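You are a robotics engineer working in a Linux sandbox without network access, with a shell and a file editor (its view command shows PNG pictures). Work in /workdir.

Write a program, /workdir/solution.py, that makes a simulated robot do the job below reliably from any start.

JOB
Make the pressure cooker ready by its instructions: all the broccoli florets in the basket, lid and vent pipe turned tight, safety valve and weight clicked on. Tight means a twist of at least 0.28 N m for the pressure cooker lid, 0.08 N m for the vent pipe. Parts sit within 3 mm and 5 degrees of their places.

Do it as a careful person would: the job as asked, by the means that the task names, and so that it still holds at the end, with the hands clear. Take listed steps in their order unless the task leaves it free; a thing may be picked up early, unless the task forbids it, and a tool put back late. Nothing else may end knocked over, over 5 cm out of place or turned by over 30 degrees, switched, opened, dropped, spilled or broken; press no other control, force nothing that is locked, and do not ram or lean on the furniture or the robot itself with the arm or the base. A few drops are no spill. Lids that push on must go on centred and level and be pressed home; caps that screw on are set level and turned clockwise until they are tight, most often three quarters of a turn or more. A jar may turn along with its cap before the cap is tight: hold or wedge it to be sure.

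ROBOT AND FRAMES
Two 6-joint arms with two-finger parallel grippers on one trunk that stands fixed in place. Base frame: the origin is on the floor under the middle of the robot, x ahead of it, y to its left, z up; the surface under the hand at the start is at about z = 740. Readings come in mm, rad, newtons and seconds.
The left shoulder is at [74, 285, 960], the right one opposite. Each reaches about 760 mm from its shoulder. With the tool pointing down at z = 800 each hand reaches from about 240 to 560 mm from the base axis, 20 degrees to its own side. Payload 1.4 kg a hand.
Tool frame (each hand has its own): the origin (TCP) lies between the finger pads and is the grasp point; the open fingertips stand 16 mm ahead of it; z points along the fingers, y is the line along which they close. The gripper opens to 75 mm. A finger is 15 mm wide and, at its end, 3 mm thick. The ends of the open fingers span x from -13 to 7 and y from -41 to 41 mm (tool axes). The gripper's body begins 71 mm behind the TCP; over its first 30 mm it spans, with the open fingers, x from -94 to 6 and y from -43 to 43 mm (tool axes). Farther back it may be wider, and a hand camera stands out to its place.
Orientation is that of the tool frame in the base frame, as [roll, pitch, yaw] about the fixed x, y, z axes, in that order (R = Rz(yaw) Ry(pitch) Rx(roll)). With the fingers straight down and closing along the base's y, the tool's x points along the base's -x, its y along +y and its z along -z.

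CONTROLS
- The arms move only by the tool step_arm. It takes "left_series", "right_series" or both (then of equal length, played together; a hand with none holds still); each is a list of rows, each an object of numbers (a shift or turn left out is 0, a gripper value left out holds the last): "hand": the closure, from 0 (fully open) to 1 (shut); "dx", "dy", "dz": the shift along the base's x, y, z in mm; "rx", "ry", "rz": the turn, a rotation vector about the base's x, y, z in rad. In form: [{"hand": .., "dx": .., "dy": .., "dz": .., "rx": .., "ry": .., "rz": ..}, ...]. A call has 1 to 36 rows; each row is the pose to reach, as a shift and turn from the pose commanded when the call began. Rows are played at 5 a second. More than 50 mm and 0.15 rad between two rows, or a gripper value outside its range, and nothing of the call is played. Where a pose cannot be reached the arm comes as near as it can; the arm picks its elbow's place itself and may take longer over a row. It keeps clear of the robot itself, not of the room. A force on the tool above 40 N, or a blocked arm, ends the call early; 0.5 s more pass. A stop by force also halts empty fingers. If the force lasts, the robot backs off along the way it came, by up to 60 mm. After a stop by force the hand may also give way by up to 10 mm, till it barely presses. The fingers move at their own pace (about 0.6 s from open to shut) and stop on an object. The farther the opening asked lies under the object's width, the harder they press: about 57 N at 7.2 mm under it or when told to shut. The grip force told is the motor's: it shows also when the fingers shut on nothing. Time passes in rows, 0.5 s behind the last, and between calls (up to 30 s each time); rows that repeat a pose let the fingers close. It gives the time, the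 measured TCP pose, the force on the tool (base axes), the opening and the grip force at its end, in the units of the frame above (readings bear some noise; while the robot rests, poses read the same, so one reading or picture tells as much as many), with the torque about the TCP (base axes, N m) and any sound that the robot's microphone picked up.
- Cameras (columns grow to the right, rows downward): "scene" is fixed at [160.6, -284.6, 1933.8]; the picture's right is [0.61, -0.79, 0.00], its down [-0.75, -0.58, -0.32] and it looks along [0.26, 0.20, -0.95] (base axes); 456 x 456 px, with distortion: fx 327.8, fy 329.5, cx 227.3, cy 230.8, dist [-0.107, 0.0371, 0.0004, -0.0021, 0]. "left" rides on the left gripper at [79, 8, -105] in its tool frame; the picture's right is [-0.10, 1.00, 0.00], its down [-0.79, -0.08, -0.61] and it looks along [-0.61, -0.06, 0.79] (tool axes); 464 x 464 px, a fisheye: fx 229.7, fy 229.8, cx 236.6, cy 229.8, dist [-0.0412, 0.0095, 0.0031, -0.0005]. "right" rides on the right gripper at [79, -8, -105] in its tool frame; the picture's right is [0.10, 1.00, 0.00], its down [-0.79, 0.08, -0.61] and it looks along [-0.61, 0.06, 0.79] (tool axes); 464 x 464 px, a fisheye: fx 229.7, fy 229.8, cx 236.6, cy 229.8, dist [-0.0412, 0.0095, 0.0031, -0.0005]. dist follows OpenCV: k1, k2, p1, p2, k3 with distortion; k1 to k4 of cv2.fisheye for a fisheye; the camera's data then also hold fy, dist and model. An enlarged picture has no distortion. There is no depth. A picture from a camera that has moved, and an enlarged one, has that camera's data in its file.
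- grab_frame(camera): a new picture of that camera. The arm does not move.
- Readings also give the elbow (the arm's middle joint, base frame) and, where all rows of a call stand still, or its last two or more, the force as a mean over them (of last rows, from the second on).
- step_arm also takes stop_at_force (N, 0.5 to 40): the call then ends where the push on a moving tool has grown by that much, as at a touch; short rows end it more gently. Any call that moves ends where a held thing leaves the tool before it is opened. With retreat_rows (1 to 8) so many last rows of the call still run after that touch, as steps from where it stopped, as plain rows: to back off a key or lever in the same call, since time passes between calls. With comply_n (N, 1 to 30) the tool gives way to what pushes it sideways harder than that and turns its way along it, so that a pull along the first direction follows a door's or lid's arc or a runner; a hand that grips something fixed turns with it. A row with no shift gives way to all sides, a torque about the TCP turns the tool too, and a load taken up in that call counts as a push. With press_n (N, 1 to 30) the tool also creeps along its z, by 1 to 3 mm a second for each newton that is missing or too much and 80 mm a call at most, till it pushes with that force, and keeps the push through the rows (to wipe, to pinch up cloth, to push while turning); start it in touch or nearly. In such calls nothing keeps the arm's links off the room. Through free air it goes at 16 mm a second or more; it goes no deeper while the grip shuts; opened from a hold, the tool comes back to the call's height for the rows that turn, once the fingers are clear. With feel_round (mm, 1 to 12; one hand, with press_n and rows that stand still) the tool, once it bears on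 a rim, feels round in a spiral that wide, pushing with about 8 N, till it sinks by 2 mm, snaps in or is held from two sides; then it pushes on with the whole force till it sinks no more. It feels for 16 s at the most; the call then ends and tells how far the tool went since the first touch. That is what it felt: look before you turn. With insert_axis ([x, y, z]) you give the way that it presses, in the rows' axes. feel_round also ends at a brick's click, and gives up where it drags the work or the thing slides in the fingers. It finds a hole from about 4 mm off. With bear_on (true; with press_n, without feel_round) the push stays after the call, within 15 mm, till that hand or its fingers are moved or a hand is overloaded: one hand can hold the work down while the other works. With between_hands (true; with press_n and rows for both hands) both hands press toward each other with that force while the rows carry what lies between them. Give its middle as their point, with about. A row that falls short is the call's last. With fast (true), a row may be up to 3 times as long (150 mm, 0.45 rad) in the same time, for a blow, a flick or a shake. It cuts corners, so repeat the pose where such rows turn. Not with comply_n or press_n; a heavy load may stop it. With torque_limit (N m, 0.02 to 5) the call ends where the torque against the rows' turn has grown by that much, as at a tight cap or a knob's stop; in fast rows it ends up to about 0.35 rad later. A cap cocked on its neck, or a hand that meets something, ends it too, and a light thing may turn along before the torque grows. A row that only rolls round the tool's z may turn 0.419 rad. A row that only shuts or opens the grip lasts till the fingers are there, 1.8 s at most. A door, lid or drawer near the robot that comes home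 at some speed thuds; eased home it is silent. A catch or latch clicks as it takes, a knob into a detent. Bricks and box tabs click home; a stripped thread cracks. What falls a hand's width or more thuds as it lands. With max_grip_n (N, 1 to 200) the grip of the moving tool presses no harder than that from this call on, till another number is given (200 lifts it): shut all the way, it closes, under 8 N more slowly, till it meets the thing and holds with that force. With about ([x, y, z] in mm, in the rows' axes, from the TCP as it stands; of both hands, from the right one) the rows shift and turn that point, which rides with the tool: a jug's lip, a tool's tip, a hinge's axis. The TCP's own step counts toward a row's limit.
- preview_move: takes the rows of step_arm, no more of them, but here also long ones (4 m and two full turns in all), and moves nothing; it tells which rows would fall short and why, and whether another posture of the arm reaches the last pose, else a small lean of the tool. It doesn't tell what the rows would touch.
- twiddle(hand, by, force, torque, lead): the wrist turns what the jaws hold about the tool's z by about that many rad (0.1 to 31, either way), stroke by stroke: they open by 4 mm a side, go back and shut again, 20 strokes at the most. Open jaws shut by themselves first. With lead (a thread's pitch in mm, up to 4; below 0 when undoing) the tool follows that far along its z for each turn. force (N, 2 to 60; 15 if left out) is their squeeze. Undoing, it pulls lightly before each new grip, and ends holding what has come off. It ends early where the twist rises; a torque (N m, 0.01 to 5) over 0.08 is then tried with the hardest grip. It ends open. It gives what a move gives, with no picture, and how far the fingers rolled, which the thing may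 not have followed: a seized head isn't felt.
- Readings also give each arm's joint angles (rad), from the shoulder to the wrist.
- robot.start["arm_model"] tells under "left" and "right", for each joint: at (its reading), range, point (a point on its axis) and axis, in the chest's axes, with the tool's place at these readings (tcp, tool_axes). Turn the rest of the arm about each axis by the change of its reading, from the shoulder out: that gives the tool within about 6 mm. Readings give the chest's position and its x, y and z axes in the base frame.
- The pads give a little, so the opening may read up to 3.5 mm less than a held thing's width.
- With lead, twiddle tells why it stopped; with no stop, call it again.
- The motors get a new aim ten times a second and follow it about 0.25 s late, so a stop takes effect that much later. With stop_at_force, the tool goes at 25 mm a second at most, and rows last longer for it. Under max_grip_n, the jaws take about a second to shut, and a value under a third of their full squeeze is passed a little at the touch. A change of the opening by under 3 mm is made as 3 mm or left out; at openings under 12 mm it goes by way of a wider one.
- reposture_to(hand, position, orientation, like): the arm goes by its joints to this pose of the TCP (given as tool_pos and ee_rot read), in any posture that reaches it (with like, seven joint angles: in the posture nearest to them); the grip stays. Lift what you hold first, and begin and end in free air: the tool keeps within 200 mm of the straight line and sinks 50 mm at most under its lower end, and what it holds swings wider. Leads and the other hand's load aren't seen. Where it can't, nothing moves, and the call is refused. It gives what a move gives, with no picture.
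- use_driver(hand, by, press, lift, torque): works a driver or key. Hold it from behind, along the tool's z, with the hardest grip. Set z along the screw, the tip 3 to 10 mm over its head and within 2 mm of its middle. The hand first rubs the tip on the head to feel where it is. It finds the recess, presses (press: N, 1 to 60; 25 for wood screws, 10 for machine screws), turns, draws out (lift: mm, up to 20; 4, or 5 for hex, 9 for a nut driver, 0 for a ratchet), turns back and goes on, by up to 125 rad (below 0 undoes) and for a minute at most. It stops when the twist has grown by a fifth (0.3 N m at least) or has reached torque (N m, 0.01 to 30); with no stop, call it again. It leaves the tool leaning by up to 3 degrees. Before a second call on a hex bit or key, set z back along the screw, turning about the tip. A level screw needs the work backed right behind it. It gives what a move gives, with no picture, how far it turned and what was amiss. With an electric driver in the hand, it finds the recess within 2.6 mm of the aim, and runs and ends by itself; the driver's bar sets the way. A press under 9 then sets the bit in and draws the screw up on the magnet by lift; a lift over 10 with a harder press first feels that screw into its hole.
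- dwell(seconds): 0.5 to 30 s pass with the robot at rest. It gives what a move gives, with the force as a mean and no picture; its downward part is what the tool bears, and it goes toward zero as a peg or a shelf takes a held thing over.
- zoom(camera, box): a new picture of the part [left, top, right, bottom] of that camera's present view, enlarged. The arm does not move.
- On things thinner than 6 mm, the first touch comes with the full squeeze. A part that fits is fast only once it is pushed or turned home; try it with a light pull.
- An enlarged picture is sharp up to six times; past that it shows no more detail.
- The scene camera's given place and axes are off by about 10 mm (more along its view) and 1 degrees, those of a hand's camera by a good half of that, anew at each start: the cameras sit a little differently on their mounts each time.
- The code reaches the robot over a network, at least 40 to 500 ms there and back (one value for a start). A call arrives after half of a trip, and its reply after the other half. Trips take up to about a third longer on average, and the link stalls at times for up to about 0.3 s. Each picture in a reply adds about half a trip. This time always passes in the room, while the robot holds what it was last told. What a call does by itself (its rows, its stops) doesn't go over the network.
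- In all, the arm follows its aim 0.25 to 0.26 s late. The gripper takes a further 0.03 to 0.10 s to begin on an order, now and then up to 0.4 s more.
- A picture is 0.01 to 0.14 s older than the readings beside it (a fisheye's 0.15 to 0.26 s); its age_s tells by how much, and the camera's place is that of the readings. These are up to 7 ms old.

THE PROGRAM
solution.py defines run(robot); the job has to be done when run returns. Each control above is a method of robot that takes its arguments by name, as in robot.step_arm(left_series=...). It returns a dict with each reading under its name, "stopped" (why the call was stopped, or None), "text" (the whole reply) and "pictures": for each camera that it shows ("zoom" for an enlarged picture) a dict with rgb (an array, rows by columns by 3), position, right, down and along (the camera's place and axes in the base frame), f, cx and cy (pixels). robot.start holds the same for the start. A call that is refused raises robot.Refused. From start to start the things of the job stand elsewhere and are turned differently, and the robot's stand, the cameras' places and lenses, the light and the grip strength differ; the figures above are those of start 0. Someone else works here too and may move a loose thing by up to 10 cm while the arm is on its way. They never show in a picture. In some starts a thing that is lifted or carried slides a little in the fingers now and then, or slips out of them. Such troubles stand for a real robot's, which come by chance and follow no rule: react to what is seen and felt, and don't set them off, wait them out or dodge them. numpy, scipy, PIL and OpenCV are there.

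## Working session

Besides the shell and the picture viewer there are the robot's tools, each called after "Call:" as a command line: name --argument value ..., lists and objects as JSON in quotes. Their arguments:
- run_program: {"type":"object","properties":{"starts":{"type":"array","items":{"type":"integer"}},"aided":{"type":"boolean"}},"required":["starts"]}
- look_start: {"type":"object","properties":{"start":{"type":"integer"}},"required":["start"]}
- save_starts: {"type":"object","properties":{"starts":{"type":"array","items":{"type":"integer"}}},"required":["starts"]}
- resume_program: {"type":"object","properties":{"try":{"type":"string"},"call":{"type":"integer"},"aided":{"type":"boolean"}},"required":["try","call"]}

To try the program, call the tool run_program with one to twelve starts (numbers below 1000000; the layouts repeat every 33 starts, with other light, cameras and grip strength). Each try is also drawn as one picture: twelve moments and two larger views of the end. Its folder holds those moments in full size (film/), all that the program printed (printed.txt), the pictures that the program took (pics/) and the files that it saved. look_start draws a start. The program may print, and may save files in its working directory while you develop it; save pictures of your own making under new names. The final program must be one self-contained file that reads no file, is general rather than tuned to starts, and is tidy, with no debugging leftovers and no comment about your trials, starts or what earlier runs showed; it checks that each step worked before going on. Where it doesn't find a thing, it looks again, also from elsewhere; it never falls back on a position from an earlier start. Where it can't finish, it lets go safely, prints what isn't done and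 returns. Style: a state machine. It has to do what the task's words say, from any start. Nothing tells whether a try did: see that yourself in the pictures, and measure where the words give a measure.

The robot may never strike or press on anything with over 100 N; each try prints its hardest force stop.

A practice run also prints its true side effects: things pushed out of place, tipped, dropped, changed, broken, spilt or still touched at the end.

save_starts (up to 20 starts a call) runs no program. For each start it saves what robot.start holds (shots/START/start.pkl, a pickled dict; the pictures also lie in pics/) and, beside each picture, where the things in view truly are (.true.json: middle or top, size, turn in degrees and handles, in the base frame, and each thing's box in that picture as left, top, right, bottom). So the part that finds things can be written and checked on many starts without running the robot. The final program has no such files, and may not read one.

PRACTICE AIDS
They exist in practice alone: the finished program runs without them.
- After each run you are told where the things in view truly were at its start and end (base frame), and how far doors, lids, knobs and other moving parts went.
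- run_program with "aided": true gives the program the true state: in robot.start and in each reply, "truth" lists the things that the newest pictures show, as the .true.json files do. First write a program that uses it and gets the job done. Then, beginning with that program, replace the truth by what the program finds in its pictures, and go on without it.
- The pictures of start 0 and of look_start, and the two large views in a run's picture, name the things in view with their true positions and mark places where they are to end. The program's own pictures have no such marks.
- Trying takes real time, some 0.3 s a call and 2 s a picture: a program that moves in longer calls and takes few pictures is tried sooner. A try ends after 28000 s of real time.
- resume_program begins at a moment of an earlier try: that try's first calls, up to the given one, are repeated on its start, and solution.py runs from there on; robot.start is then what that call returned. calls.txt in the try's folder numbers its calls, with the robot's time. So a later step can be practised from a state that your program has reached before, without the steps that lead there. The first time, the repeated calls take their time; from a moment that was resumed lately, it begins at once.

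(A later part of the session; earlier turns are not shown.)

View /workdir/tmp/a.png

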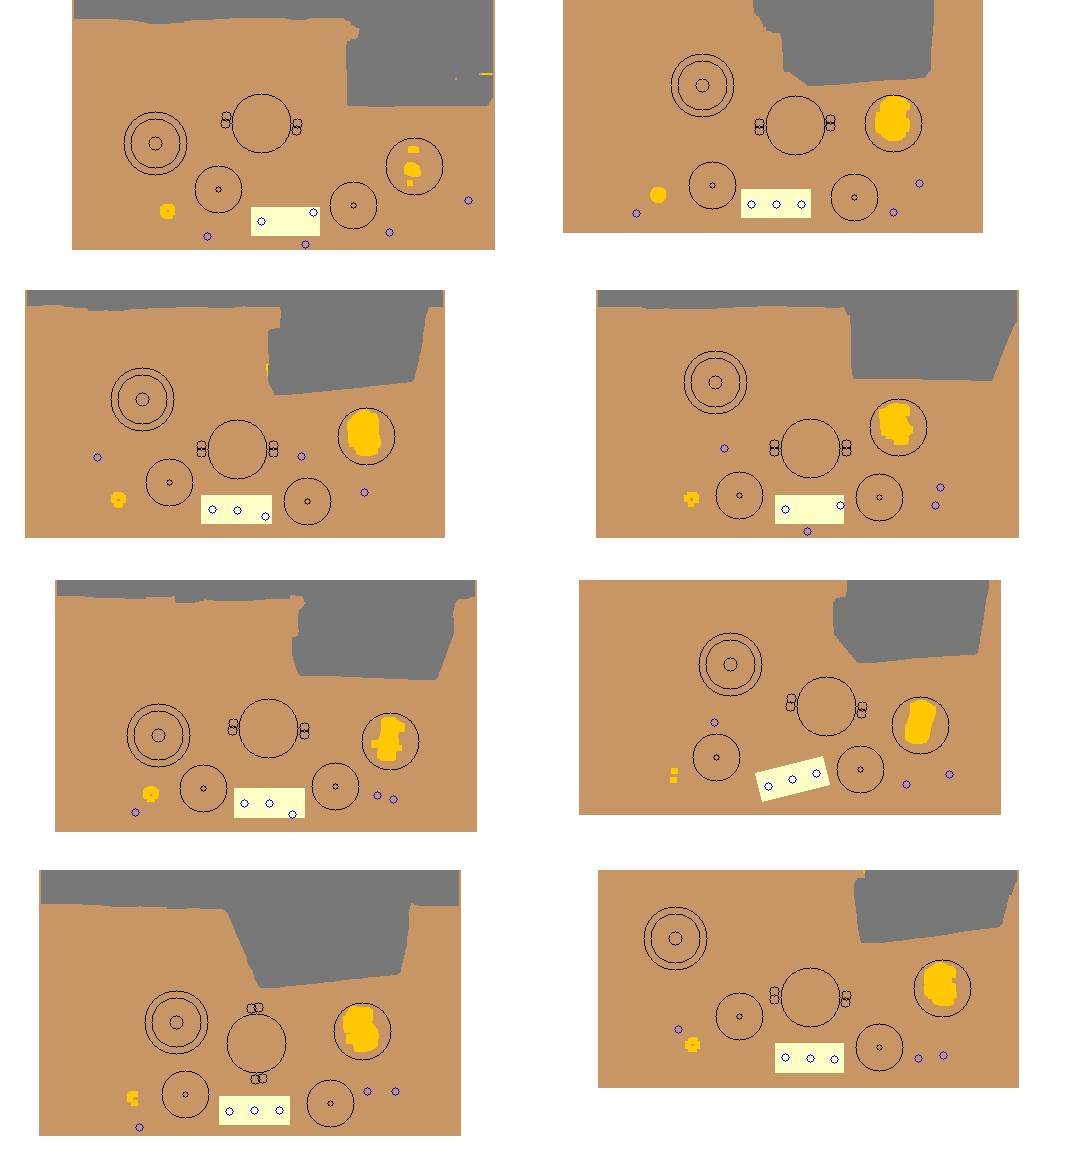

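```bash
cd /workdir && ls -la dev dev/src && wc -l dev/src/*
```

```text
dev:
total 76
drwxr-xr-x 3 agent agent 4096 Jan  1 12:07 .
drwxr-xr-x 9 agent agent 4096 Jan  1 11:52 ..
-rw-r--r-- 1 agent agent 2502 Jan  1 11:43 base.py
-rwxr-xr-x 1 agent agent   96 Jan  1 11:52 build.sh
-rw-r--r-- 1 agent agent 1186 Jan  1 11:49 cam.py
-rw-r--r-- 1 agent agent  959 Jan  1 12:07 dbg.py
-rw-r--r-- 1 agent agent 1400 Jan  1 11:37 e1.py
-rw-r--r-- 1 agent agent 1721 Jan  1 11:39 e2.py
-rw-r--r-- 1 agent agent  878 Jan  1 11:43 e3.py
-rw-r--r-- 1 agent agent  856 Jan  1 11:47 e4.py
-rw-r--r-- 1 agent agent 2585 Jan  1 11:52 e5.py
-rw-r--r-- 1 agent agent 1082 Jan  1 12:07 e6.py
-rw-r--r-- 1 agent agent 2938 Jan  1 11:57 fingercal.py
-rw-r--r-- 1 agent agent 2715 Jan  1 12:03 geo.py
-rw-r--r-- 1 agent agent 1570 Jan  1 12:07 ld.py
-rw-r--r-- 1 agent agent  821 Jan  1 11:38 mont.py
-rw-r--r-- 1 agent agent 1478 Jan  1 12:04 plot.py
-rw-r--r-- 1 agent agent 2420 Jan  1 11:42 prof.py
drwxr-xr-x 2 agent agent 4096 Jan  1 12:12 src

dev/src:
total 80
drwxr-xr-x 2 agent agent  4096 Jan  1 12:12 .
drwxr-xr-x 3 agent agent  4096 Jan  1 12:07 ..
-rw-r--r-- 1 agent agent   525 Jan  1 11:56 00_head.py
-rw-r--r-- 1 agent agent  2935 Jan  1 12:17 10_geom.py
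-rw-r--r-- 1 agent agent  5159 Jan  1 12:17 20_kin.py
-rw-r--r-- 1 agent agent  3886 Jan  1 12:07 30_view.py
-rw-r--r-- 1 agent agent  9456 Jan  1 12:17 35_fit.py
-rw-r--r-- 1 agent agent  2462 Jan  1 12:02 40_parts.py
-rw-r--r-- 1 agent agent  8049 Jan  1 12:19 45_things.py
-rw-r--r-- 1 agent agent  8692 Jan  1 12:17 50_arm.py
-rw-r--r-- 1 agent agent  3060 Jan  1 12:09 55_calib.py
-rw-r--r-- 1 agent agent 10192 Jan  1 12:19 57_search.py
   16 dev/src/00_head.py
  111 dev/src/10_geom.py
   94 dev/src/20_kin.py
   83 dev/src/30_view.py
  191 dev/src/35_fit.py
   64 dev/src/40_parts.py
  223 dev/src/45_things.py
  181 dev/src/50_arm.py
   55 dev/src/55_calib.py
  200 dev/src/57_search.py
 1218 total
```

```bash
cd /workdir/dev && cat src/00_head.py src/10_geom.py src/20_kin.py src/30_view.py
```

```text
"""Assemble the pressure cooker by its instruction card, as a state machine.

The arms' readings are some degrees off, so every fine move is steered by the hand camera:
models of the parts are fitted to its pictures and the hand moves relative to what it sees.
Lengths are in mm, angles in rad, poses are 4 x 4 matrices in the base frame.
"""
import functools

import cv2
import numpy as np
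from scipy import ndimage
from scipy.spatial.transform import Rotation

rad = np.radians
TABLE = 740.0
UP = np.array([0.0, 0.0, 1.0])


# ---------------------------------------------------------------- geometry

class Trouble(Exception):
    """A step did not work out."""


def norm(v):
    return float(np.linalg.norm(v))


def unit(v):
    v = np.asarray(v, float)
    return v / (np.linalg.norm(v, axis=-1, keepdims=True) + 1e-12)


def wrap(angle):
    return (angle + np.pi) % (2 * np.pi) - np.pi


def heading(v):
    return float(np.arctan2(v[1], v[0]))


def toward(angle):
    return np.array([np.cos(angle), np.sin(angle), 0.0])


def turn(vector):
    return cv2.Rodrigues(np.asarray(vector, float))[0]


def turn_vector(matrix):
    return Rotation.from_matrix(matrix).as_rotvec()


def turn_onto(a, b):
    """The shortest turn that takes direction a to direction b."""
    axis = np.cross(a, b)
    return turn(unit(axis) * np.arctan2(norm(axis), np.dot(a, b)))


def pose(place, axes=None):
    result = np.eye(4)
    result[:3, 3] = place
    if axes is not None:
        result[:3, :3] = axes
    return result


def inverse(frame):
    return pose(-frame[:3, :3].T @ frame[:3, 3], frame[:3, :3].T)


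def spun(frame, angles):
    """The frame turned about its own z by each of the angles."""
    return frame @ np.array([pose(np.zeros(3), turn(angle * UP)) for angle in angles])


def apply(frame, points):
    return np.asarray(points, float) @ frame[:3, :3].T + frame[:3, 3]


def shifted(frame, shift):
    return pose(frame[:3, 3] + shift, frame[:3, :3])


def raised(frame, height):
    return shifted(frame, height * UP)


def turned(frame, matrix, about=None):
    """The frame turned by a matrix in the base's axes, about a point or its own origin."""
    about = frame[:3, 3] if about is None else about
    return pose(about + matrix @ (frame[:3, 3] - about), matrix @ frame[:3, :3])


def blend(a, b, share):
    matrix = turn(share * turn_vector(b[:3, :3] @ a[:3, :3].T))
    return pose(a[:3, 3] + share * (b[:3, 3] - a[:3, 3]), matrix @ a[:3, :3])


def gap(a, b):
    """Distance and angle between two poses."""
    return norm(a[:3, 3] - b[:3, 3]), norm(turn_vector(a[:3, :3] @ b[:3, :3].T))


def levelled(frame, axis=UP):
    """The frame with its z turned onto the axis."""
    return turned(frame, turn_onto(frame[:3, 2], axis))


def tilt_of(frame):
    return float(np.arccos(np.clip(frame[2, 2], -1, 1)))


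def flat_distance(a, b):
    return norm(np.subtract(a[:2], b[:2]))


def tool_axes(yaw, lean=0.0, lean_to=None):
    """Fingers down with the camera looking toward yaw, then leaning to point toward lean_to."""
    lean_to = yaw if lean_to is None else lean_to
    return turn(lean * toward(lean_to - np.pi / 2)) @ turn(yaw * UP) @ np.diag([-1.0, 1.0, -1.0])


def circle(radius, height=0.0, count=24, centre=(0.0, 0.0)):
    angle = np.arange(count) * 2 * np.pi / count
    return np.stack([centre[0] + radius * np.cos(angle), centre[1] + radius * np.sin(angle),
                     np.full(count, float(height))], 1)


# ---------------------------------------------------------------- the arm's reach and the hand's shape

UPPER_ARM, FOREARM, FOREARM_BEND, SHOULDER_OUT = 264.0, 252.2, 0.240, 20.0
WRIST_DROP, HAND_LENGTH, HAND_CRANK = 73.9, 166.4, 45.0
FINGERTIP = 16.0
FULL_OPENING = 75.0


class Reach:
    """Where one arm can put its tool. A posture is azimuth, radius, height, pitch, side lean and roll."""

    def __init__(self, foot):
        self.foot = np.array(foot, float)

    def distance(self, place):
        return flat_distance(place, self.foot)

    def bearing(self, place):
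        return heading(np.subtract(place[:2], self.foot[:2]))

    def posture(self, tools):
        cross = tools[..., :3, :] @ [-HAND_CRANK, 0, -HAND_LENGTH, 1] - self.foot
        azimuth = np.arctan2(cross[..., 1], cross[..., 0])
        cos, sin = np.cos(azimuth), np.sin(azimuth)
        x, z = [(cos * tools[..., 0, k] + sin * tools[..., 1, k], cos * tools[..., 1, k] - sin * tools[..., 0, k],
                 tools[..., 2, k]) for k in (0, 2)]
        pitch, side = np.arctan2(z[0], -z[2]), np.arcsin(np.clip(z[1], -1, 1))
        ahead, over = np.cos(pitch) * x[0] + np.sin(pitch) * x[2], np.cos(pitch) * x[2] - np.sin(pitch) * x[0]
        roll = np.arctan2(-np.cos(side) * x[1] - np.sin(side) * over, -ahead)
        return np.array([azimuth, np.hypot(cross[..., 0], cross[..., 1]), cross[..., 2], pitch, side, roll])

    def tool(self, posture):
        azimuth, radius, height, pitch, side, roll = posture
        axes = turn(azimuth * UP) @ turn([0, -pitch, 0]) @ turn([side, 0, 0]) @ tool_axes(roll)
        cross = self.foot + radius * toward(azimuth) + height * UP
        return pose(cross + axes @ [HAND_CRANK, 0, HAND_LENGTH], axes)

    @staticmethod
    def fold(radius, height, pitch):
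        """The wrist's place out from and over the shoulder, the upper arm's angle and the elbow's bend."""
        out = radius - WRIST_DROP * np.sin(pitch) - SHOULDER_OUT
        up = height + WRIST_DROP * np.cos(pitch)
        cosine = (out ** 2 + up ** 2 - UPPER_ARM ** 2 - FOREARM ** 2) / (2 * UPPER_ARM * FOREARM)
        bend = np.arccos(np.clip(cosine, -1, 1))
        shoulder = np.arctan2(out, up) - np.arctan2(FOREARM * np.sin(bend), UPPER_ARM + FOREARM * np.cos(bend))
        return out, up, shoulder, bend

    def joints(self, tool):
        """A point on each joint's axis, and the axis."""
        azimuth, radius, height, pitch, _, _ = self.posture(tool)
        out, up, shoulder, _ = self.fold(radius, height, pitch)
        ahead, across = toward(azimuth), toward(azimuth + np.pi / 2)
        root = self.foot + SHOULDER_OUT * ahead
        cross = self.foot + radius * ahead + height * UP
        return [(self.foot, UP), (root, across),
                (root + UPPER_ARM * (np.sin(shoulder) * ahead + np.cos(shoulder) * UP), across),
                (root + out * ahead + up * UP, across),
                (cross, np.cos(pitch) * ahead + np.sin(pitch) * UP), (cross, tool[:3, 2])]

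    def slack(self, tools):
        """How far the poses are inside the arm's limits, in mm (a hundredth of a rad counts as one)."""
        _, radius, height, pitch, side, roll = self.posture(tools)
        out, up, shoulder, bend = self.fold(radius, height, pitch)
        elbow = bend + FOREARM_BEND
        wrist = np.pi - pitch - shoulder - elbow
        joints = np.min([2.95 - elbow, shoulder + 0.6, 1.51 - abs(wrist), 1.35 - abs(side), 1.96 - abs(roll)], 0)
        return np.min([UPPER_ARM + FOREARM - 7 - np.hypot(out, up), out - 110, 100 * joints], 0)


def hand_shape(opening):
    """Balls (x, y, z, radius) in the tool frame that fill the fingers, the gripper's body and the camera."""
    balls = []
    for side in (-1, 1):
        for x, z, thick, radius in ((-2, 13, 3, 3), (2, 2, 5, 4), (-9, 2, 5, 4), (0, -16, 12, 6), (-17, -16, 10, 6),
                                    (-2, -38, 22, 9), (-38, -38, 16, 8), (-8, -60, 34, 10), (-45, -60, 30, 10),
                                    (-66, -56, 16, 8), (-86, -70, 20, 9)):
            balls.append((x, side * (opening / 2 + max(thick - radius, radius / 2)), z, radius))
        balls += [(x, side * 32, -88, 13) for x in (-6, -44, -82)]
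    balls += [(-44, 0, -120, 32), (-44, 0, -166, 34), (-90, 0, -180, 40), (-44, 0, -230, 45)]
    balls += [(x, 0, -135 + 0.16 * (x + 16), 8) for x in (0, 20, 40, 60)] + [(88, 0, -116, 26)]
    return np.array(balls, float)


def hand_blocks(opening):
    """Convex blocks in the tool frame that cover what the hand camera sees of its own hand."""
    tip = [(7, 0, 17), (8, 2, 15), (8.5, 6.5, -13.5), (8.5, 0, -13.5), (-5, 0, 17), (-19, 0, 0), (-31, 0, -13.5)]
    root = [(8.5, 6.5, -13.5), (8.5, 0, -13.5), (-31, 0, -13.5), (9.5, 22.5, -52), (10, 26, -68), (10, 0, -68),
            (-44, 0, -29.5), (-90, 0, -68), (-90, 20, -68)]
    blocks = [(np.array(block) + [0, opening / 2, 0]) * [1, side, 1] for block in (tip, root) for side in (-1, 1)]
    for xs, ys, zs in (((-94, 10), (-50, 50), (-105, -60)), ((-76, -10), (-34, 34), (-190, -100))):
        blocks.append(np.array([(x, y, z) for x in xs for y in ys for z in zs], float))
    return blocks


# ---------------------------------------------------------------- pictures

class View:
    """One picture of a hand camera, with the camera's and the tool's pose at that moment."""

    def __init__(self, picture, arm):
        self.rgb = np.asarray(picture["rgb"])
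        self.size = self.rgb.shape[0]
        self.focal = np.array([picture["f"], picture.get("fy", picture["f"])], float)
        self.centre = np.array([picture["cx"], picture["cy"]], float)
        self.fisheye = np.array(picture["dist"], float) if picture.get("model") == "fisheye" else None
        self.arm, self.reading, self.opening = arm, arm.reading, arm.opening
        self.aim()

    def aim(self):
        """Take the poses from the arm's present calibration."""
        self.tool = self.arm.actual(self.reading)
        self.camera = self.tool @ pose(np.zeros(3), turn(self.arm.errors[11:])) @ self.arm.mount
        self.eye = self.camera[:3, 3]

    def spread(self, angle):
        square = angle * angle
        k = self.fisheye
        return 1 + square * (k[0] + square * (k[1] + square * (k[2] + square * k[3])))

    def project(self, points):
        local = (np.asarray(points, float) - self.eye) @ self.camera[:3, :3]
        if self.fisheye is None:
            flat = local[..., :2] / np.maximum(local[..., 2:], 1.0)
        else:
            off = np.linalg.norm(local[..., :2], axis=-1, keepdims=True) + 1e-9
            angle = np.arctan2(off, local[..., 2:])
            flat = local[..., :2] / off * angle * self.spread(angle)
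        return flat * self.focal + self.centre

    def rays(self, pixels):
        flat = (np.asarray(pixels, float) - self.centre) / self.focal
        if self.fisheye is None:
            local = np.concatenate([flat, np.ones_like(flat[..., :1])], -1)
        else:
            off = np.linalg.norm(flat, axis=-1, keepdims=True) + 1e-9
            angle = off
            for _ in range(6):
                angle = off / self.spread(angle)
            local = np.concatenate([flat / off * np.sin(angle), np.cos(angle)], -1)
        return unit(local) @ self.camera[:3, :3].T

    def on_level(self, pixels, height):
        rays = self.rays(pixels)
        return self.eye + rays * (height - self.eye[2]) / np.minimum(rays[..., 2:], -1e-3)

    def sample(self, image, pixels):
        pixels = np.asarray(pixels, np.float32)
        flat = pixels.reshape(-1, pixels.shape[-2], 2)
        values = cv2.remap(image, flat[..., 0], flat[..., 1], cv2.INTER_LINEAR, borderMode=cv2.BORDER_REPLICATE)
        return values.reshape(pixels.shape[:-1] + image.shape[2:])

    def logs(self, blur):
        return np.log(cv2.GaussianBlur(self.rgb.astype(np.float32), (0, 0), blur) + 8)

    def clear(self):
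        """1 where the picture shows the room, 0 on the hand itself and outside the lens's circle."""
        mask = np.ones((self.size, self.size), np.uint8)
        for block in hand_blocks(self.opening):
            corners = apply(self.tool, block)
            points = corners[:, None] + np.linspace(0, 1, 5)[:, None, None, None] * (corners - corners[:, None])
            pixels = np.clip(self.project(points.reshape(-1, 3)), -20000, 20000)
            cv2.fillConvexPoly(mask, cv2.convexHull(np.round(pixels).astype(np.int32)), 0)
        if self.fisheye is not None:
            rows, columns = np.indices(mask.shape)
            mask[np.hypot(columns - self.centre[0], rows - self.centre[1]) > 1.03 * self.focal[0]] = 0
        return cv2.erode(mask, np.ones((5, 5), np.uint8), borderType=cv2.BORDER_CONSTANT, borderValue=0)

    def shows(self, pixels):
        columns, rows = np.moveaxis(np.clip(np.round(pixels), 0, self.size - 1).astype(int), -1, 0)
        return self.clear[rows, columns] > 0

    def sharp(self):
        return self.logs(0.7 if self.focal[0] < 500 else 1.1)
```

```bash
cd /workdir/dev && cat src/35_fit.py src/40_parts.py src/45_things.py
```

```text
# ---------------------------------------------------------------- fitting edge models to pictures

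# What changes in the logarithms of red, green and blue on leaving a thing across its edge.
ANY = (0.0, 0.0, 0.0)
GREY = (1.0, 0.0, -1.0)
DARK = (0.6, 0.3, 0.0)
BRIGHT = (-0.2, -0.3, -0.5)
BLUE = (0.7, 0.0, -0.7)
RED = (-0.7, 0.7, 0.0)
BRASS = (0.0, -1.0, 1.0)


def edges(points, along, outward, colour, weight=1.0):
    """Rows of point, tangent, outward direction, colour change and weight, in a thing's own frame."""
    rows = np.empty((len(points), 13))
    rows[:, :3], rows[:, 3:6], rows[:, 6:9], rows[:, 9:12], rows[:, 12] = points, along, outward, colour, weight
    return rows


def rim(radius, height, colour, count=60, weight=1.0, centre=(0.0, 0.0)):
    outward = circle(1.0, 0.0, count)
    return edges(circle(radius, height, count, centre), np.cross(UP, outward), outward, colour, weight)


def wire(middles, along, thickness, eye, colour, weight=1.0):
    """Both flanks of a round wire, as seen from the eye."""
    side = unit(np.cross(along, middles - eye))
    return np.vstack([edges(middles + sign * thickness / 2 * side, along, sign * side, colour, weight)
                      for sign in (-1, 1)])


def hoop(radius, height, thickness, eye, colour, count=60, weight=1.0):
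    along = np.cross(UP, circle(1.0, 0.0, count))
    return wire(circle(radius, height, count), along, thickness, eye, colour, weight)


def turned_body(profile, centre=(0.0, 0.0), count=48):
    return np.vstack([circle(radius, height, count, centre) for radius, height in profile])


def as_seen(points, eye, toward_point):
    """The points on a picture plane across the line of sight."""
    local = (points - eye) @ turn_onto(UP, unit(toward_point - eye))
    return (1000 * local[:, :2] / np.maximum(local[:, 2:], 1.0)).astype(np.float32)


def outline(body, eye, colour, count=48, weight=1.0):
    """The outline of a convex body, given by its corners, as seen from the eye."""
    middle = body.mean(0)
    flat = as_seen(body, eye, middle)
    order = cv2.convexHull(flat, returnPoints=False)[:, 0]
    order = np.r_[order, order[0]]
    run = np.r_[0, np.cumsum(np.linalg.norm(np.diff(flat[order], axis=0), axis=1))]
    at = np.interp((np.arange(count) + 0.5) / count * run[-1], run, np.arange(len(order)))
    a, b = body[order[at.astype(int)]], body[order[at.astype(int) + 1]]
    points = a + (at % 1)[:, None] * (b - a)
    return edges(points, unit(b - a), unit(points - middle), colour, weight)


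def not_behind(rows, body, eye, margin=6.0):
    """The rows that a convex body does not cover."""
    middle = body.mean(0)
    hull = cv2.convexHull(as_seen(body, eye, middle))
    depth = [cv2.pointPolygonTest(hull, (float(x), float(y)), True) for x, y in as_seen(rows[:, :3], eye, middle)]
    return rows[np.array(depth) < -margin] if len(rows) else rows


def seen_through(rows, radius, height, eye):
    """The rows that show through a round opening."""
    share = (height - rows[:, 2:3]) / (eye[2] - rows[:, 2:3])
    return rows[np.linalg.norm(rows[:, :2] + share * (eye[:2] - rows[:, :2]), axis=1) < radius]


class Probe:
    """The picture's edges near a model's edges: where they lie across them, and how each shift moves the model."""

    def __init__(self, view, rows, frame, reach, pivot):
        points = apply(frame, rows[:, :3])
        pixels = view.project(points)
        slopes = np.stack([view.project(points + 0.1 * axis) - pixels for axis in np.eye(3)], 2) / 0.1
        along = unit(np.einsum("nij,nj->ni", slopes, rows[:, 3:6] @ frame[:3, :3].T))
        outward = np.einsum("nij,nj->ni", slopes, rows[:, 6:9] @ frame[:3, :3].T)
        normal = along[:, ::-1] * [1, -1]
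        normal *= np.where(np.sum(normal * outward, 1, keepdims=True) < 0, -1, 1)
        push = np.einsum("ni,nij->nj", normal, slopes)
        self.jacobian = np.hstack([push, np.cross(points - pivot, push)])
        self.weight = rows[:, 12] * view.shows(pixels)
        self.seen = self.weight.sum() / max(rows[:, 12].sum(), 1e-6)

        offsets = np.arange(-reach - 2, reach + 3)
        across = pixels[:, None] + offsets[:, None] * normal[:, None]
        values = sum(view.sample(view.sharp, across + step * along[:, None]) for step in (-1.5, 0, 1.5)) / 3
        change = values[:, 2:] - values[:, :-2]
        signed = np.einsum("nkc,nc->nk", change, rows[:, 9:12])
        response = np.where(rows[:, 9:12].any(1)[:, None], signed, np.linalg.norm(change, axis=2) * 0.45)
        before, middle, after = response[:, :-2], response[:, 1:-1], response[:, 2:]
        peaks = np.where((middle > before) & (middle >= after) & view.shows(across[:, 2:-2]), middle, 0)
        best = np.argsort(-peaks, 1)[:, :min(6, reach)]
        fine = 0.5 * (before - after) / np.minimum(before - 2 * middle + after, -1e-6)
        self.place = best - reach + np.clip(np.take_along_axis(fine, best, 1), -0.5, 0.5)
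        height = np.maximum(np.take_along_axis(peaks, best, 1) - 0.015, 0)
        self.strength = height / (height + 0.06)

    def match(self, change, width):
        return self.strength * np.exp(-0.5 * ((self.place - (self.jacobian @ change)[:, None]) / width) ** 2)

    def scores(self, changes, width):
        grid = np.arange(-60, 61)
        table = np.max(self.strength[:, None] * np.exp(-0.5 * ((self.place[:, None] - grid[:, None]) / width) ** 2), 2)
        columns = np.clip(np.round(self.jacobian @ changes.T).astype(int) + 60, 0, 120)
        return self.weight @ np.take_along_axis(table, columns, 1) / max(self.weight.sum(), 1e-6)


class Fit:
    """A pose with the mean strength of the edges that bear it out and the share of the model in view."""

    def __init__(self, frame, score, seen):
        self.frame, self.score, self.seen = frame, score, seen
        self.place = frame[:3, 3]


def leeway(across, up, tilt, yaw=0.01):
    """The inverse spread of a guess at a thing that stands on something."""
    return np.diag(np.array([across, across, up, tilt, tilt, yaw], float) ** -2)


def leeway_in_hand(tool, slide, swing):
    """The same for a thing between the fingers, which can slide along them and swing about their closing line."""
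    axes = np.kron(np.eye(2), tool[:3, :3])
    return axes @ np.diag(np.array([slide, 1.2, slide, min(swing, 0.03), swing, 0.03], float) ** -2) @ axes.T


def fit(view, model, guess, information, search=0.0, height=0.0):
    """Fit model(eye) from a guess that has some leeway.

    search is the width in mm over which other starting points are tried; height is that of the pivot.
    """

    def probe(frame, reach):
        rows = model(apply(inverse(frame), view.eye))
        return Probe(view, rows, frame, reach, apply(frame, height * UP))

    def moved(frame, change):
        return shifted(turned(frame, turn(change[3:]), apply(frame, height * UP)), change[:3])

    def offset(frame):
        return np.r_[apply(frame, height * UP) - apply(guess, height * UP),
                     turn_vector(frame[:3, :3] @ guess[:3, :3].T)]

    def refine(frame, widths):
        for width in widths:
            edge, change, off = probe(frame, int(3 * width) + 3), np.zeros(6), offset(frame)
            for _ in range(5):
                match = edge.match(change, width)
                mass = match.sum(1) + 1e-9
                weight = 0.3 * edge.weight * match.max(1) * mass / (mass + 0.1) / width ** 2
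                wanted = np.sum(match * edge.place, 1) / mass
                normal = edge.jacobian.T * weight
                change = np.linalg.solve(normal @ edge.jacobian + information,
                                         normal @ wanted - information @ off)
            frame = moved(frame, change)
        return Fit(frame, edge.weight @ edge.match(change, 1.0).max(1) / max(edge.weight.sum(), 1e-6), edge.seen)

    def scanned(depth):
        """The best starting points at one distance from the eye."""
        frame = shifted(guess, depth * sight[:, 2])
        scale = norm(view.project(pivot + depth * sight[:, 2] + sight[:, 0]) - view.project(pivot))
        reach = int(np.clip(search * scale, 4, 45))
        steps = np.arange(-reach, reach + 1, 1.5) / scale
        grid = np.stack(np.meshgrid(steps, steps, [0.0], indexing="ij"), -1)[:, :, 0] @ sight.T
        changes = np.concatenate([grid, 0 * grid], -1)
        edge = probe(frame, reach + 6)
        scores = edge.scores(changes.reshape(-1, 6), 1.8).reshape(grid.shape[:2]) * min(1, 3 * edge.seen)
        tops = np.argwhere(scores == ndimage.maximum_filter(scores, 5))
        return [(scores[i, j], moved(frame, changes[i, j])) for i, j in tops]

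    starts = [guess]
    if search:
        pivot = apply(guess, height * UP)
        sight = turn_onto(UP, unit(pivot - view.eye))
        pixels = view.project(apply(guess, model(apply(inverse(guess), view.eye))[:, :3]))
        step = 3.0 * norm(pivot - view.eye) / np.linalg.norm(pixels - pixels.mean(0), axis=1).mean()
        count = int(np.clip(round(2 / np.sqrt(information[2, 2]) / step), 0, 7))
        found = sum((scanned(k * step) for k in range(-count, count + 1)), [])
        starts += [frame for _, frame in sorted(found, key=lambda one: -one[0])[:6]]
    rough = [refine(start, (3.0, 2.0, 1.3)) for start in starts]
    best = max(rough, key=lambda one: one.score * one.seen ** 0.25
               - 0.004 * offset(one.frame) @ information @ offset(one.frame))
    return refine(best.frame, (1.0, 0.8))


# ---------------------------------------------------------------- the parts' shapes (origin under the middle, z up)

def finger_edges(opening):
    corners = np.array([(6.6, 0.0, 16.9), (8.1, 1.7, 14.0), (8.7, 6.4, -13.4), (9.5, 21.8, -51.7),
                        (-4.6, 0.0, 16.7), (-19.2, 0.0, 0.0), (-34.0, 0.1, -17.6)])
    rows = []
    for side in (-1, 1):
        points = (corners + [0, opening / 2, 0]) * [1, side, 1]
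        for a, b, count, weight, outward in ((0, 1, 4, 3, UP), (1, 2, 14, 1, (0, side, 0)), (2, 3, 24, 1, (0, side, 0)),
                                             (0, 4, 4, 1, (0, -side, 0)), (4, 5, 8, 1, (0, -side, 0)),
                                             (5, 6, 10, 1, (0, -side, 0))):
            share = (np.arange(count)[:, None] + 0.5) / count
            rows.append(edges(points[a] + share * (points[b] - points[a]), unit(points[b] - points[a]), outward,
                              (0.8, 0.2, -0.3), weight))
    return np.vstack(rows)


def rounded(radius, low, high, edge):
    """The profile of a cylinder whose upper edge is rounded."""
    return [(radius, low), (radius, high - edge), (radius - 0.29 * edge, high - 0.29 * edge), (radius - edge, high)]


VALVE_CAP = turned_body([(7.8, 7.1), (8.65, 7.45)] + rounded(9, 8.3, 20, 1.2))
PIPE_NUT = turned_body([(9.81, 0), (9.81, 12)], count=6)
PIPE_TUBE = turned_body([(4.45, 12), (4.45, 32)], count=32)
WEIGHT_CAP = turned_body([(15, 18), (15, 20)])
WEIGHT_KNOB = turned_body(rounded(9, 23, 33, 2))
LID_KNOB = turned_body([(22, 36), (22, 56)])
BASKET_KNOB = turned_body([(9, 56), (9, 73)], count=24)


def valve_edges(eye):
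    return outline(VALVE_CAP, eye, RED)


def pipe_edges(eye):
    return np.vstack([not_behind(outline(PIPE_NUT, eye, BRASS), PIPE_TUBE, eye),
                      not_behind(outline(PIPE_TUBE, eye, BRASS, 40), PIPE_NUT, eye)])


def weight_edges(eye):
    return np.vstack([not_behind(outline(WEIGHT_CAP, eye, GREY), WEIGHT_KNOB, eye), outline(WEIGHT_KNOB, eye, ANY, 32)])


def lid_edges(eye):
    return np.vstack([not_behind(rim(97.2, 14, GREY, 90), LID_KNOB, eye), rim(21, 55, ANY, 30)])


def pot_edges(eye):
    return np.vstack([rim(92, 113.5, GREY), rim(77, 110, ANY)])


def trivet_edges(eye):
    return np.vstack([hoop(70.5, 23, 4, eye, ANY), rim(11, 25, ANY, 16)])


def basket_edges(eye):
    return np.vstack([rim(73, 40, GREY), rim(70, 40, ANY)])


def ring_edges(eye):
    return hoop(82.5, 4.5, 9, eye, BLUE)


# ---------------------------------------------------------------- the things and how each is seen and held

SOLID = -1000.0
STEEL, WOOD, RUBBER = (-0.9, -0.24), (-0.3, 1.0), (-3.0, -0.75)
ALL_ROUND = rad(np.arange(0, 360, 10))
LYING = turn([0, np.pi / 2, 0]) @ turn([0, 0, np.pi / 6])


def grip(point, depth, lean, yaw=0.0):
    """The tool's pose when it pinches the point that far ahead of the TCP. Leaning forward raises its heel."""
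    axes = tool_axes(rad(yaw), rad(lean))
    return pose(point - depth * axes[:, 2], axes)


class Thing:
    """A part, and where it was last seen. Its frame has the origin under its middle and z up.

    posts are upright tubes (x, y, inner and outer radius, top) that stand for it in planning; the hand may touch the
    first. Its edges are fitted about the point at the pivot's height.
    """
    name, radius, top, pivot = "", 0.0, 0.0, 0.0
    width, opening, squeeze = (0.0, 0.0), FULL_OPENING, 60.0
    leans = (0, 10, -10, 20, -20, 30, -30, 38, 45)
    symmetry = ALL_ROUND
    small = False

    def __init__(self):
        self.frame, self.level, self.mark, self.fitted = None, TABLE, object(), False

    @property
    def place(self):
        return self.frame[:3, 3]

    @property
    def middle(self):
        return apply(self.frame, self.pivot * UP)

    @property
    def lying(self):
        return tilt_of(self.frame) > rad(45)

    def posts(self):
        return [(0, 0, SOLID, self.radius, self.top)]

    def obstacles(self):
        if self.lying:
            return np.array([[*apply(self.frame, self.top / 2 * UP)[:2], SOLID, np.hypot(self.radius, self.top / 2),
                              self.level + 2 * self.radius]])
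        posts = np.array(self.posts(), float)
        posts[:, :2] = apply(self.frame, posts[:, :3] * [1, 1, 0])[:, :2]
        posts[:, 4] += self.place[2]
        return posts

    def hull(self, margin=0.0):
        return apply(self.frame, turned_body([(self.radius + margin, 0), (self.radius + margin, self.top)], count=16))

    def grips(self):
        """Pairs of a grip in the thing's frame and what speaks against it."""
        return [(self.grip(lean), abs(lean) / 8) for lean in self.leans]

    def stances(self):
        """The frames that the thing might as well have, and what speaks against each."""
        return spun(self.frame, self.symmetry), np.zeros(len(self.symmetry))

    def find_turn(self, views, frame):
        return frame


def turn_by_contrast(views, frame, angles, inside, outside, colour):
    """The frame turned to where the points inside differ most from those outside in that colour."""
    frames, gains = spun(frame, angles), np.zeros(len(angles))
    for view in views:
        pixels = [view.project(np.array([apply(one, points) for one in frames])) for points in (inside, outside)]
        change = (view.sample(view.sharp, pixels[1]) - view.sample(view.sharp, pixels[0])) @ colour
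        gains += np.mean(np.clip(change, -0.3, 1.0) * view.shows(pixels[0]) * view.shows(pixels[1]), 1)
    return frames[np.argmax(ndimage.gaussian_filter1d(gains, 2, mode="wrap"))]


class Pot(Thing):
    name, radius, top, pivot = "pot", 92.0, 114.0, 112.0
    width, opening = (11.0, 24.0), 42.0
    bands = [(55, 112, *STEEL)]
    edges = staticmethod(pot_edges)

    def posts(self):
        return [(0, 0, 77, 92, 114)] + [(x, y, SOLID, 16, 87) for x in (-107, 107) for y in (-11, 11)]

    def hull(self, margin=0.0):
        handles = [(x, y, z) for x in (-124 - margin, 124 + margin) for y in (-26, 26) for z in (68, 88)]
        return np.vstack([super().hull(margin), apply(self.frame, handles)])

    def grips(self):
        skewed = [(turned(grip([0, 84.5, 108], 3, lean, yaw), turn([rad(-skew), 0, 0]), np.array([0, 84.5, 108])),
                   abs(lean) / 5 + skew / 2.5) for lean in (0, 15, 30) for yaw in (0, 180) for skew in (0, 7, 14)]
        return skewed

    def find_turn(self, views, frame):
        inside = np.array([(x, y, 80) for x in (-114, -104, 104, 114) for y in (-20, -10, 0, 10, 20)], float)
        outside = inside @ turn(rad(45) * UP)
        return turn_by_contrast(views, frame, rad(np.arange(-90, 90, 3)), inside, outside, np.add(GREY, DARK))


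class Trivet(Thing):
    name, radius, top, pivot = "trivet", 73.0, 25.0, 23.0
    width, opening = (0.8, 6.5), 20.0
    leans = (10, 16, 4, 25, 35, 45, -15)
    symmetry = rad([0, 120, 240])
    bands = [(45, 23, *WOOD), (85, 23, *WOOD), (70.5, 23, -0.75, 0.2)]
    edges = staticmethod(trivet_edges)

    def posts(self):
        return [(0, 0, SOLID, 11, 25), (0, 0, 68, 73, 25)]

    def grips(self):
        inward = [(grip([-26, 0, 21], 7, lean), abs(lean - 10) / 8) for lean in self.leans]
        return inward + [(grip([-40, 0, 21], 7, lean, 180), 2 + lean / 8) for lean in (0, 15, 30, 45)]

    def find_turn(self, views, frame):
        spokes = spun(np.eye(4), self.symmetry)
        inside, outside = (np.vstack([apply(spoke, [(-out, side, 24) for out in range(18, 62, 4) for side in sides])
                                      for spoke in spokes]) for sides in ((0, 0), (-7, 7)))
        return turn_by_contrast(views, frame, rad(np.arange(-60, 60, 1.0)), inside, outside, GREY)


class Basket(Thing):
    name, radius, top, pivot = "basket", 73.0, 74.0, 40.0
    width, opening = (13.0, 22.0), 42.0
    bands = [(50, 40, *STEEL), (85, 40, *WOOD)]
    edges = staticmethod(basket_edges)

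    def posts(self):
        return [(0, 0, SOLID, 10, 74), (0, 0, 66, 73, 40)]

    def grip(self, lean):
        return grip([0, 0, 65], 5, lean)


class Ring(Thing):
    name, radius, top, pivot = "ring", 87.0, 9.0, 4.5
    width, opening, squeeze = (3.0, 12.0), 26.0, 25.0
    bands = [(82.5, 4.5, *RUBBER)]
    edges = staticmethod(ring_edges)

    def posts(self):
        return [(0, 0, 78, 87, 9)]

    def grips(self):
        return [(grip([0, 82.5, 4.5], 13.5 + lean / 15, lean, yaw), lean / 4) for lean in (0, 15, 30) for yaw in (0, 180)]


class Lid(Thing):
    name, radius, top, pivot = "lid", 98.0, 58.0, 14.0
    width, opening = (36.0, 49.0), 66.0
    leans = (0, 10, -10, 20, 30, 38, 45, 52)
    bands = [(60, 24, *STEEL), (110, 14, *WOOD)]
    edges = staticmethod(lid_edges)

    def posts(self):
        return [(0, 0, SOLID, 23, 58), (0, 0, SOLID, 76, 25), (0, 0, SOLID, 98, 16)]

    def grip(self, lean):
        return grip([0, 0, 47], 3, lean)


class Floret(Thing):
    name, radius, top, pivot, small = "floret", 26.0, 41.0, 22.0, True
    width, opening, squeeze = (24.0, 58.0), 70.0, 4.5
    area = (500, 3200)

    @staticmethod
    def coloured(tint):
        return (tint[..., 0] < -0.36) & (tint[..., 1] > 0.1)

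    def grip(self, lean):
        return grip([0, 0, 20], 4, lean)

    def stances(self):
        return spun(self.frame, ALL_ROUND), 9 * np.abs(np.sin(ALL_ROUND)) ** 1.5


class Valve(Thing):
    name, radius, top, pivot, small = "safety valve", 9.0, 20.0, 14.0, True
    width, opening = (14.0, 20.5), 38.0
    area = (170, 700)
    edges = staticmethod(valve_edges)

    @staticmethod
    def coloured(tint):
        return tint[..., 0] > 0.42

    def grip(self, lean):
        return grip([0, 0, 15], 10 + abs(lean) / 30, lean)


class Weight(Thing):
    name, radius, top, pivot, small = "weight", 15.0, 33.0, 22.0, True
    width, opening = (26.0, 32.5), 50.0
    area = (330, 1500)
    edges = staticmethod(weight_edges)

    @staticmethod
    def coloured(tint):
        warmth = tint[..., 0] + tint[..., 1]
        return (warmth < -0.15) & (warmth + 0.4 * tint[..., 2] < -0.42) & (tint[..., 2] < -0.25) & (tint[..., 0] > -0.4)

    def grip(self, lean):
        return grip([0, 0, 13], 8, lean)


class Pipe(Thing):
    name, radius, top, pivot, small = "vent pipe", 10.0, 32.0, 12.0, True
    width, opening = (5.0, 21.0), 36.0
    area = (130, 800)
    edges = staticmethod(pipe_edges)

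    @staticmethod
    def coloured(tint):
        return (tint[..., 1] > 0.31) & (np.abs(tint[..., 0]) < 0.25)

    def grip(self, lean):
        return grip([0, 0, 23], 8, lean)
```

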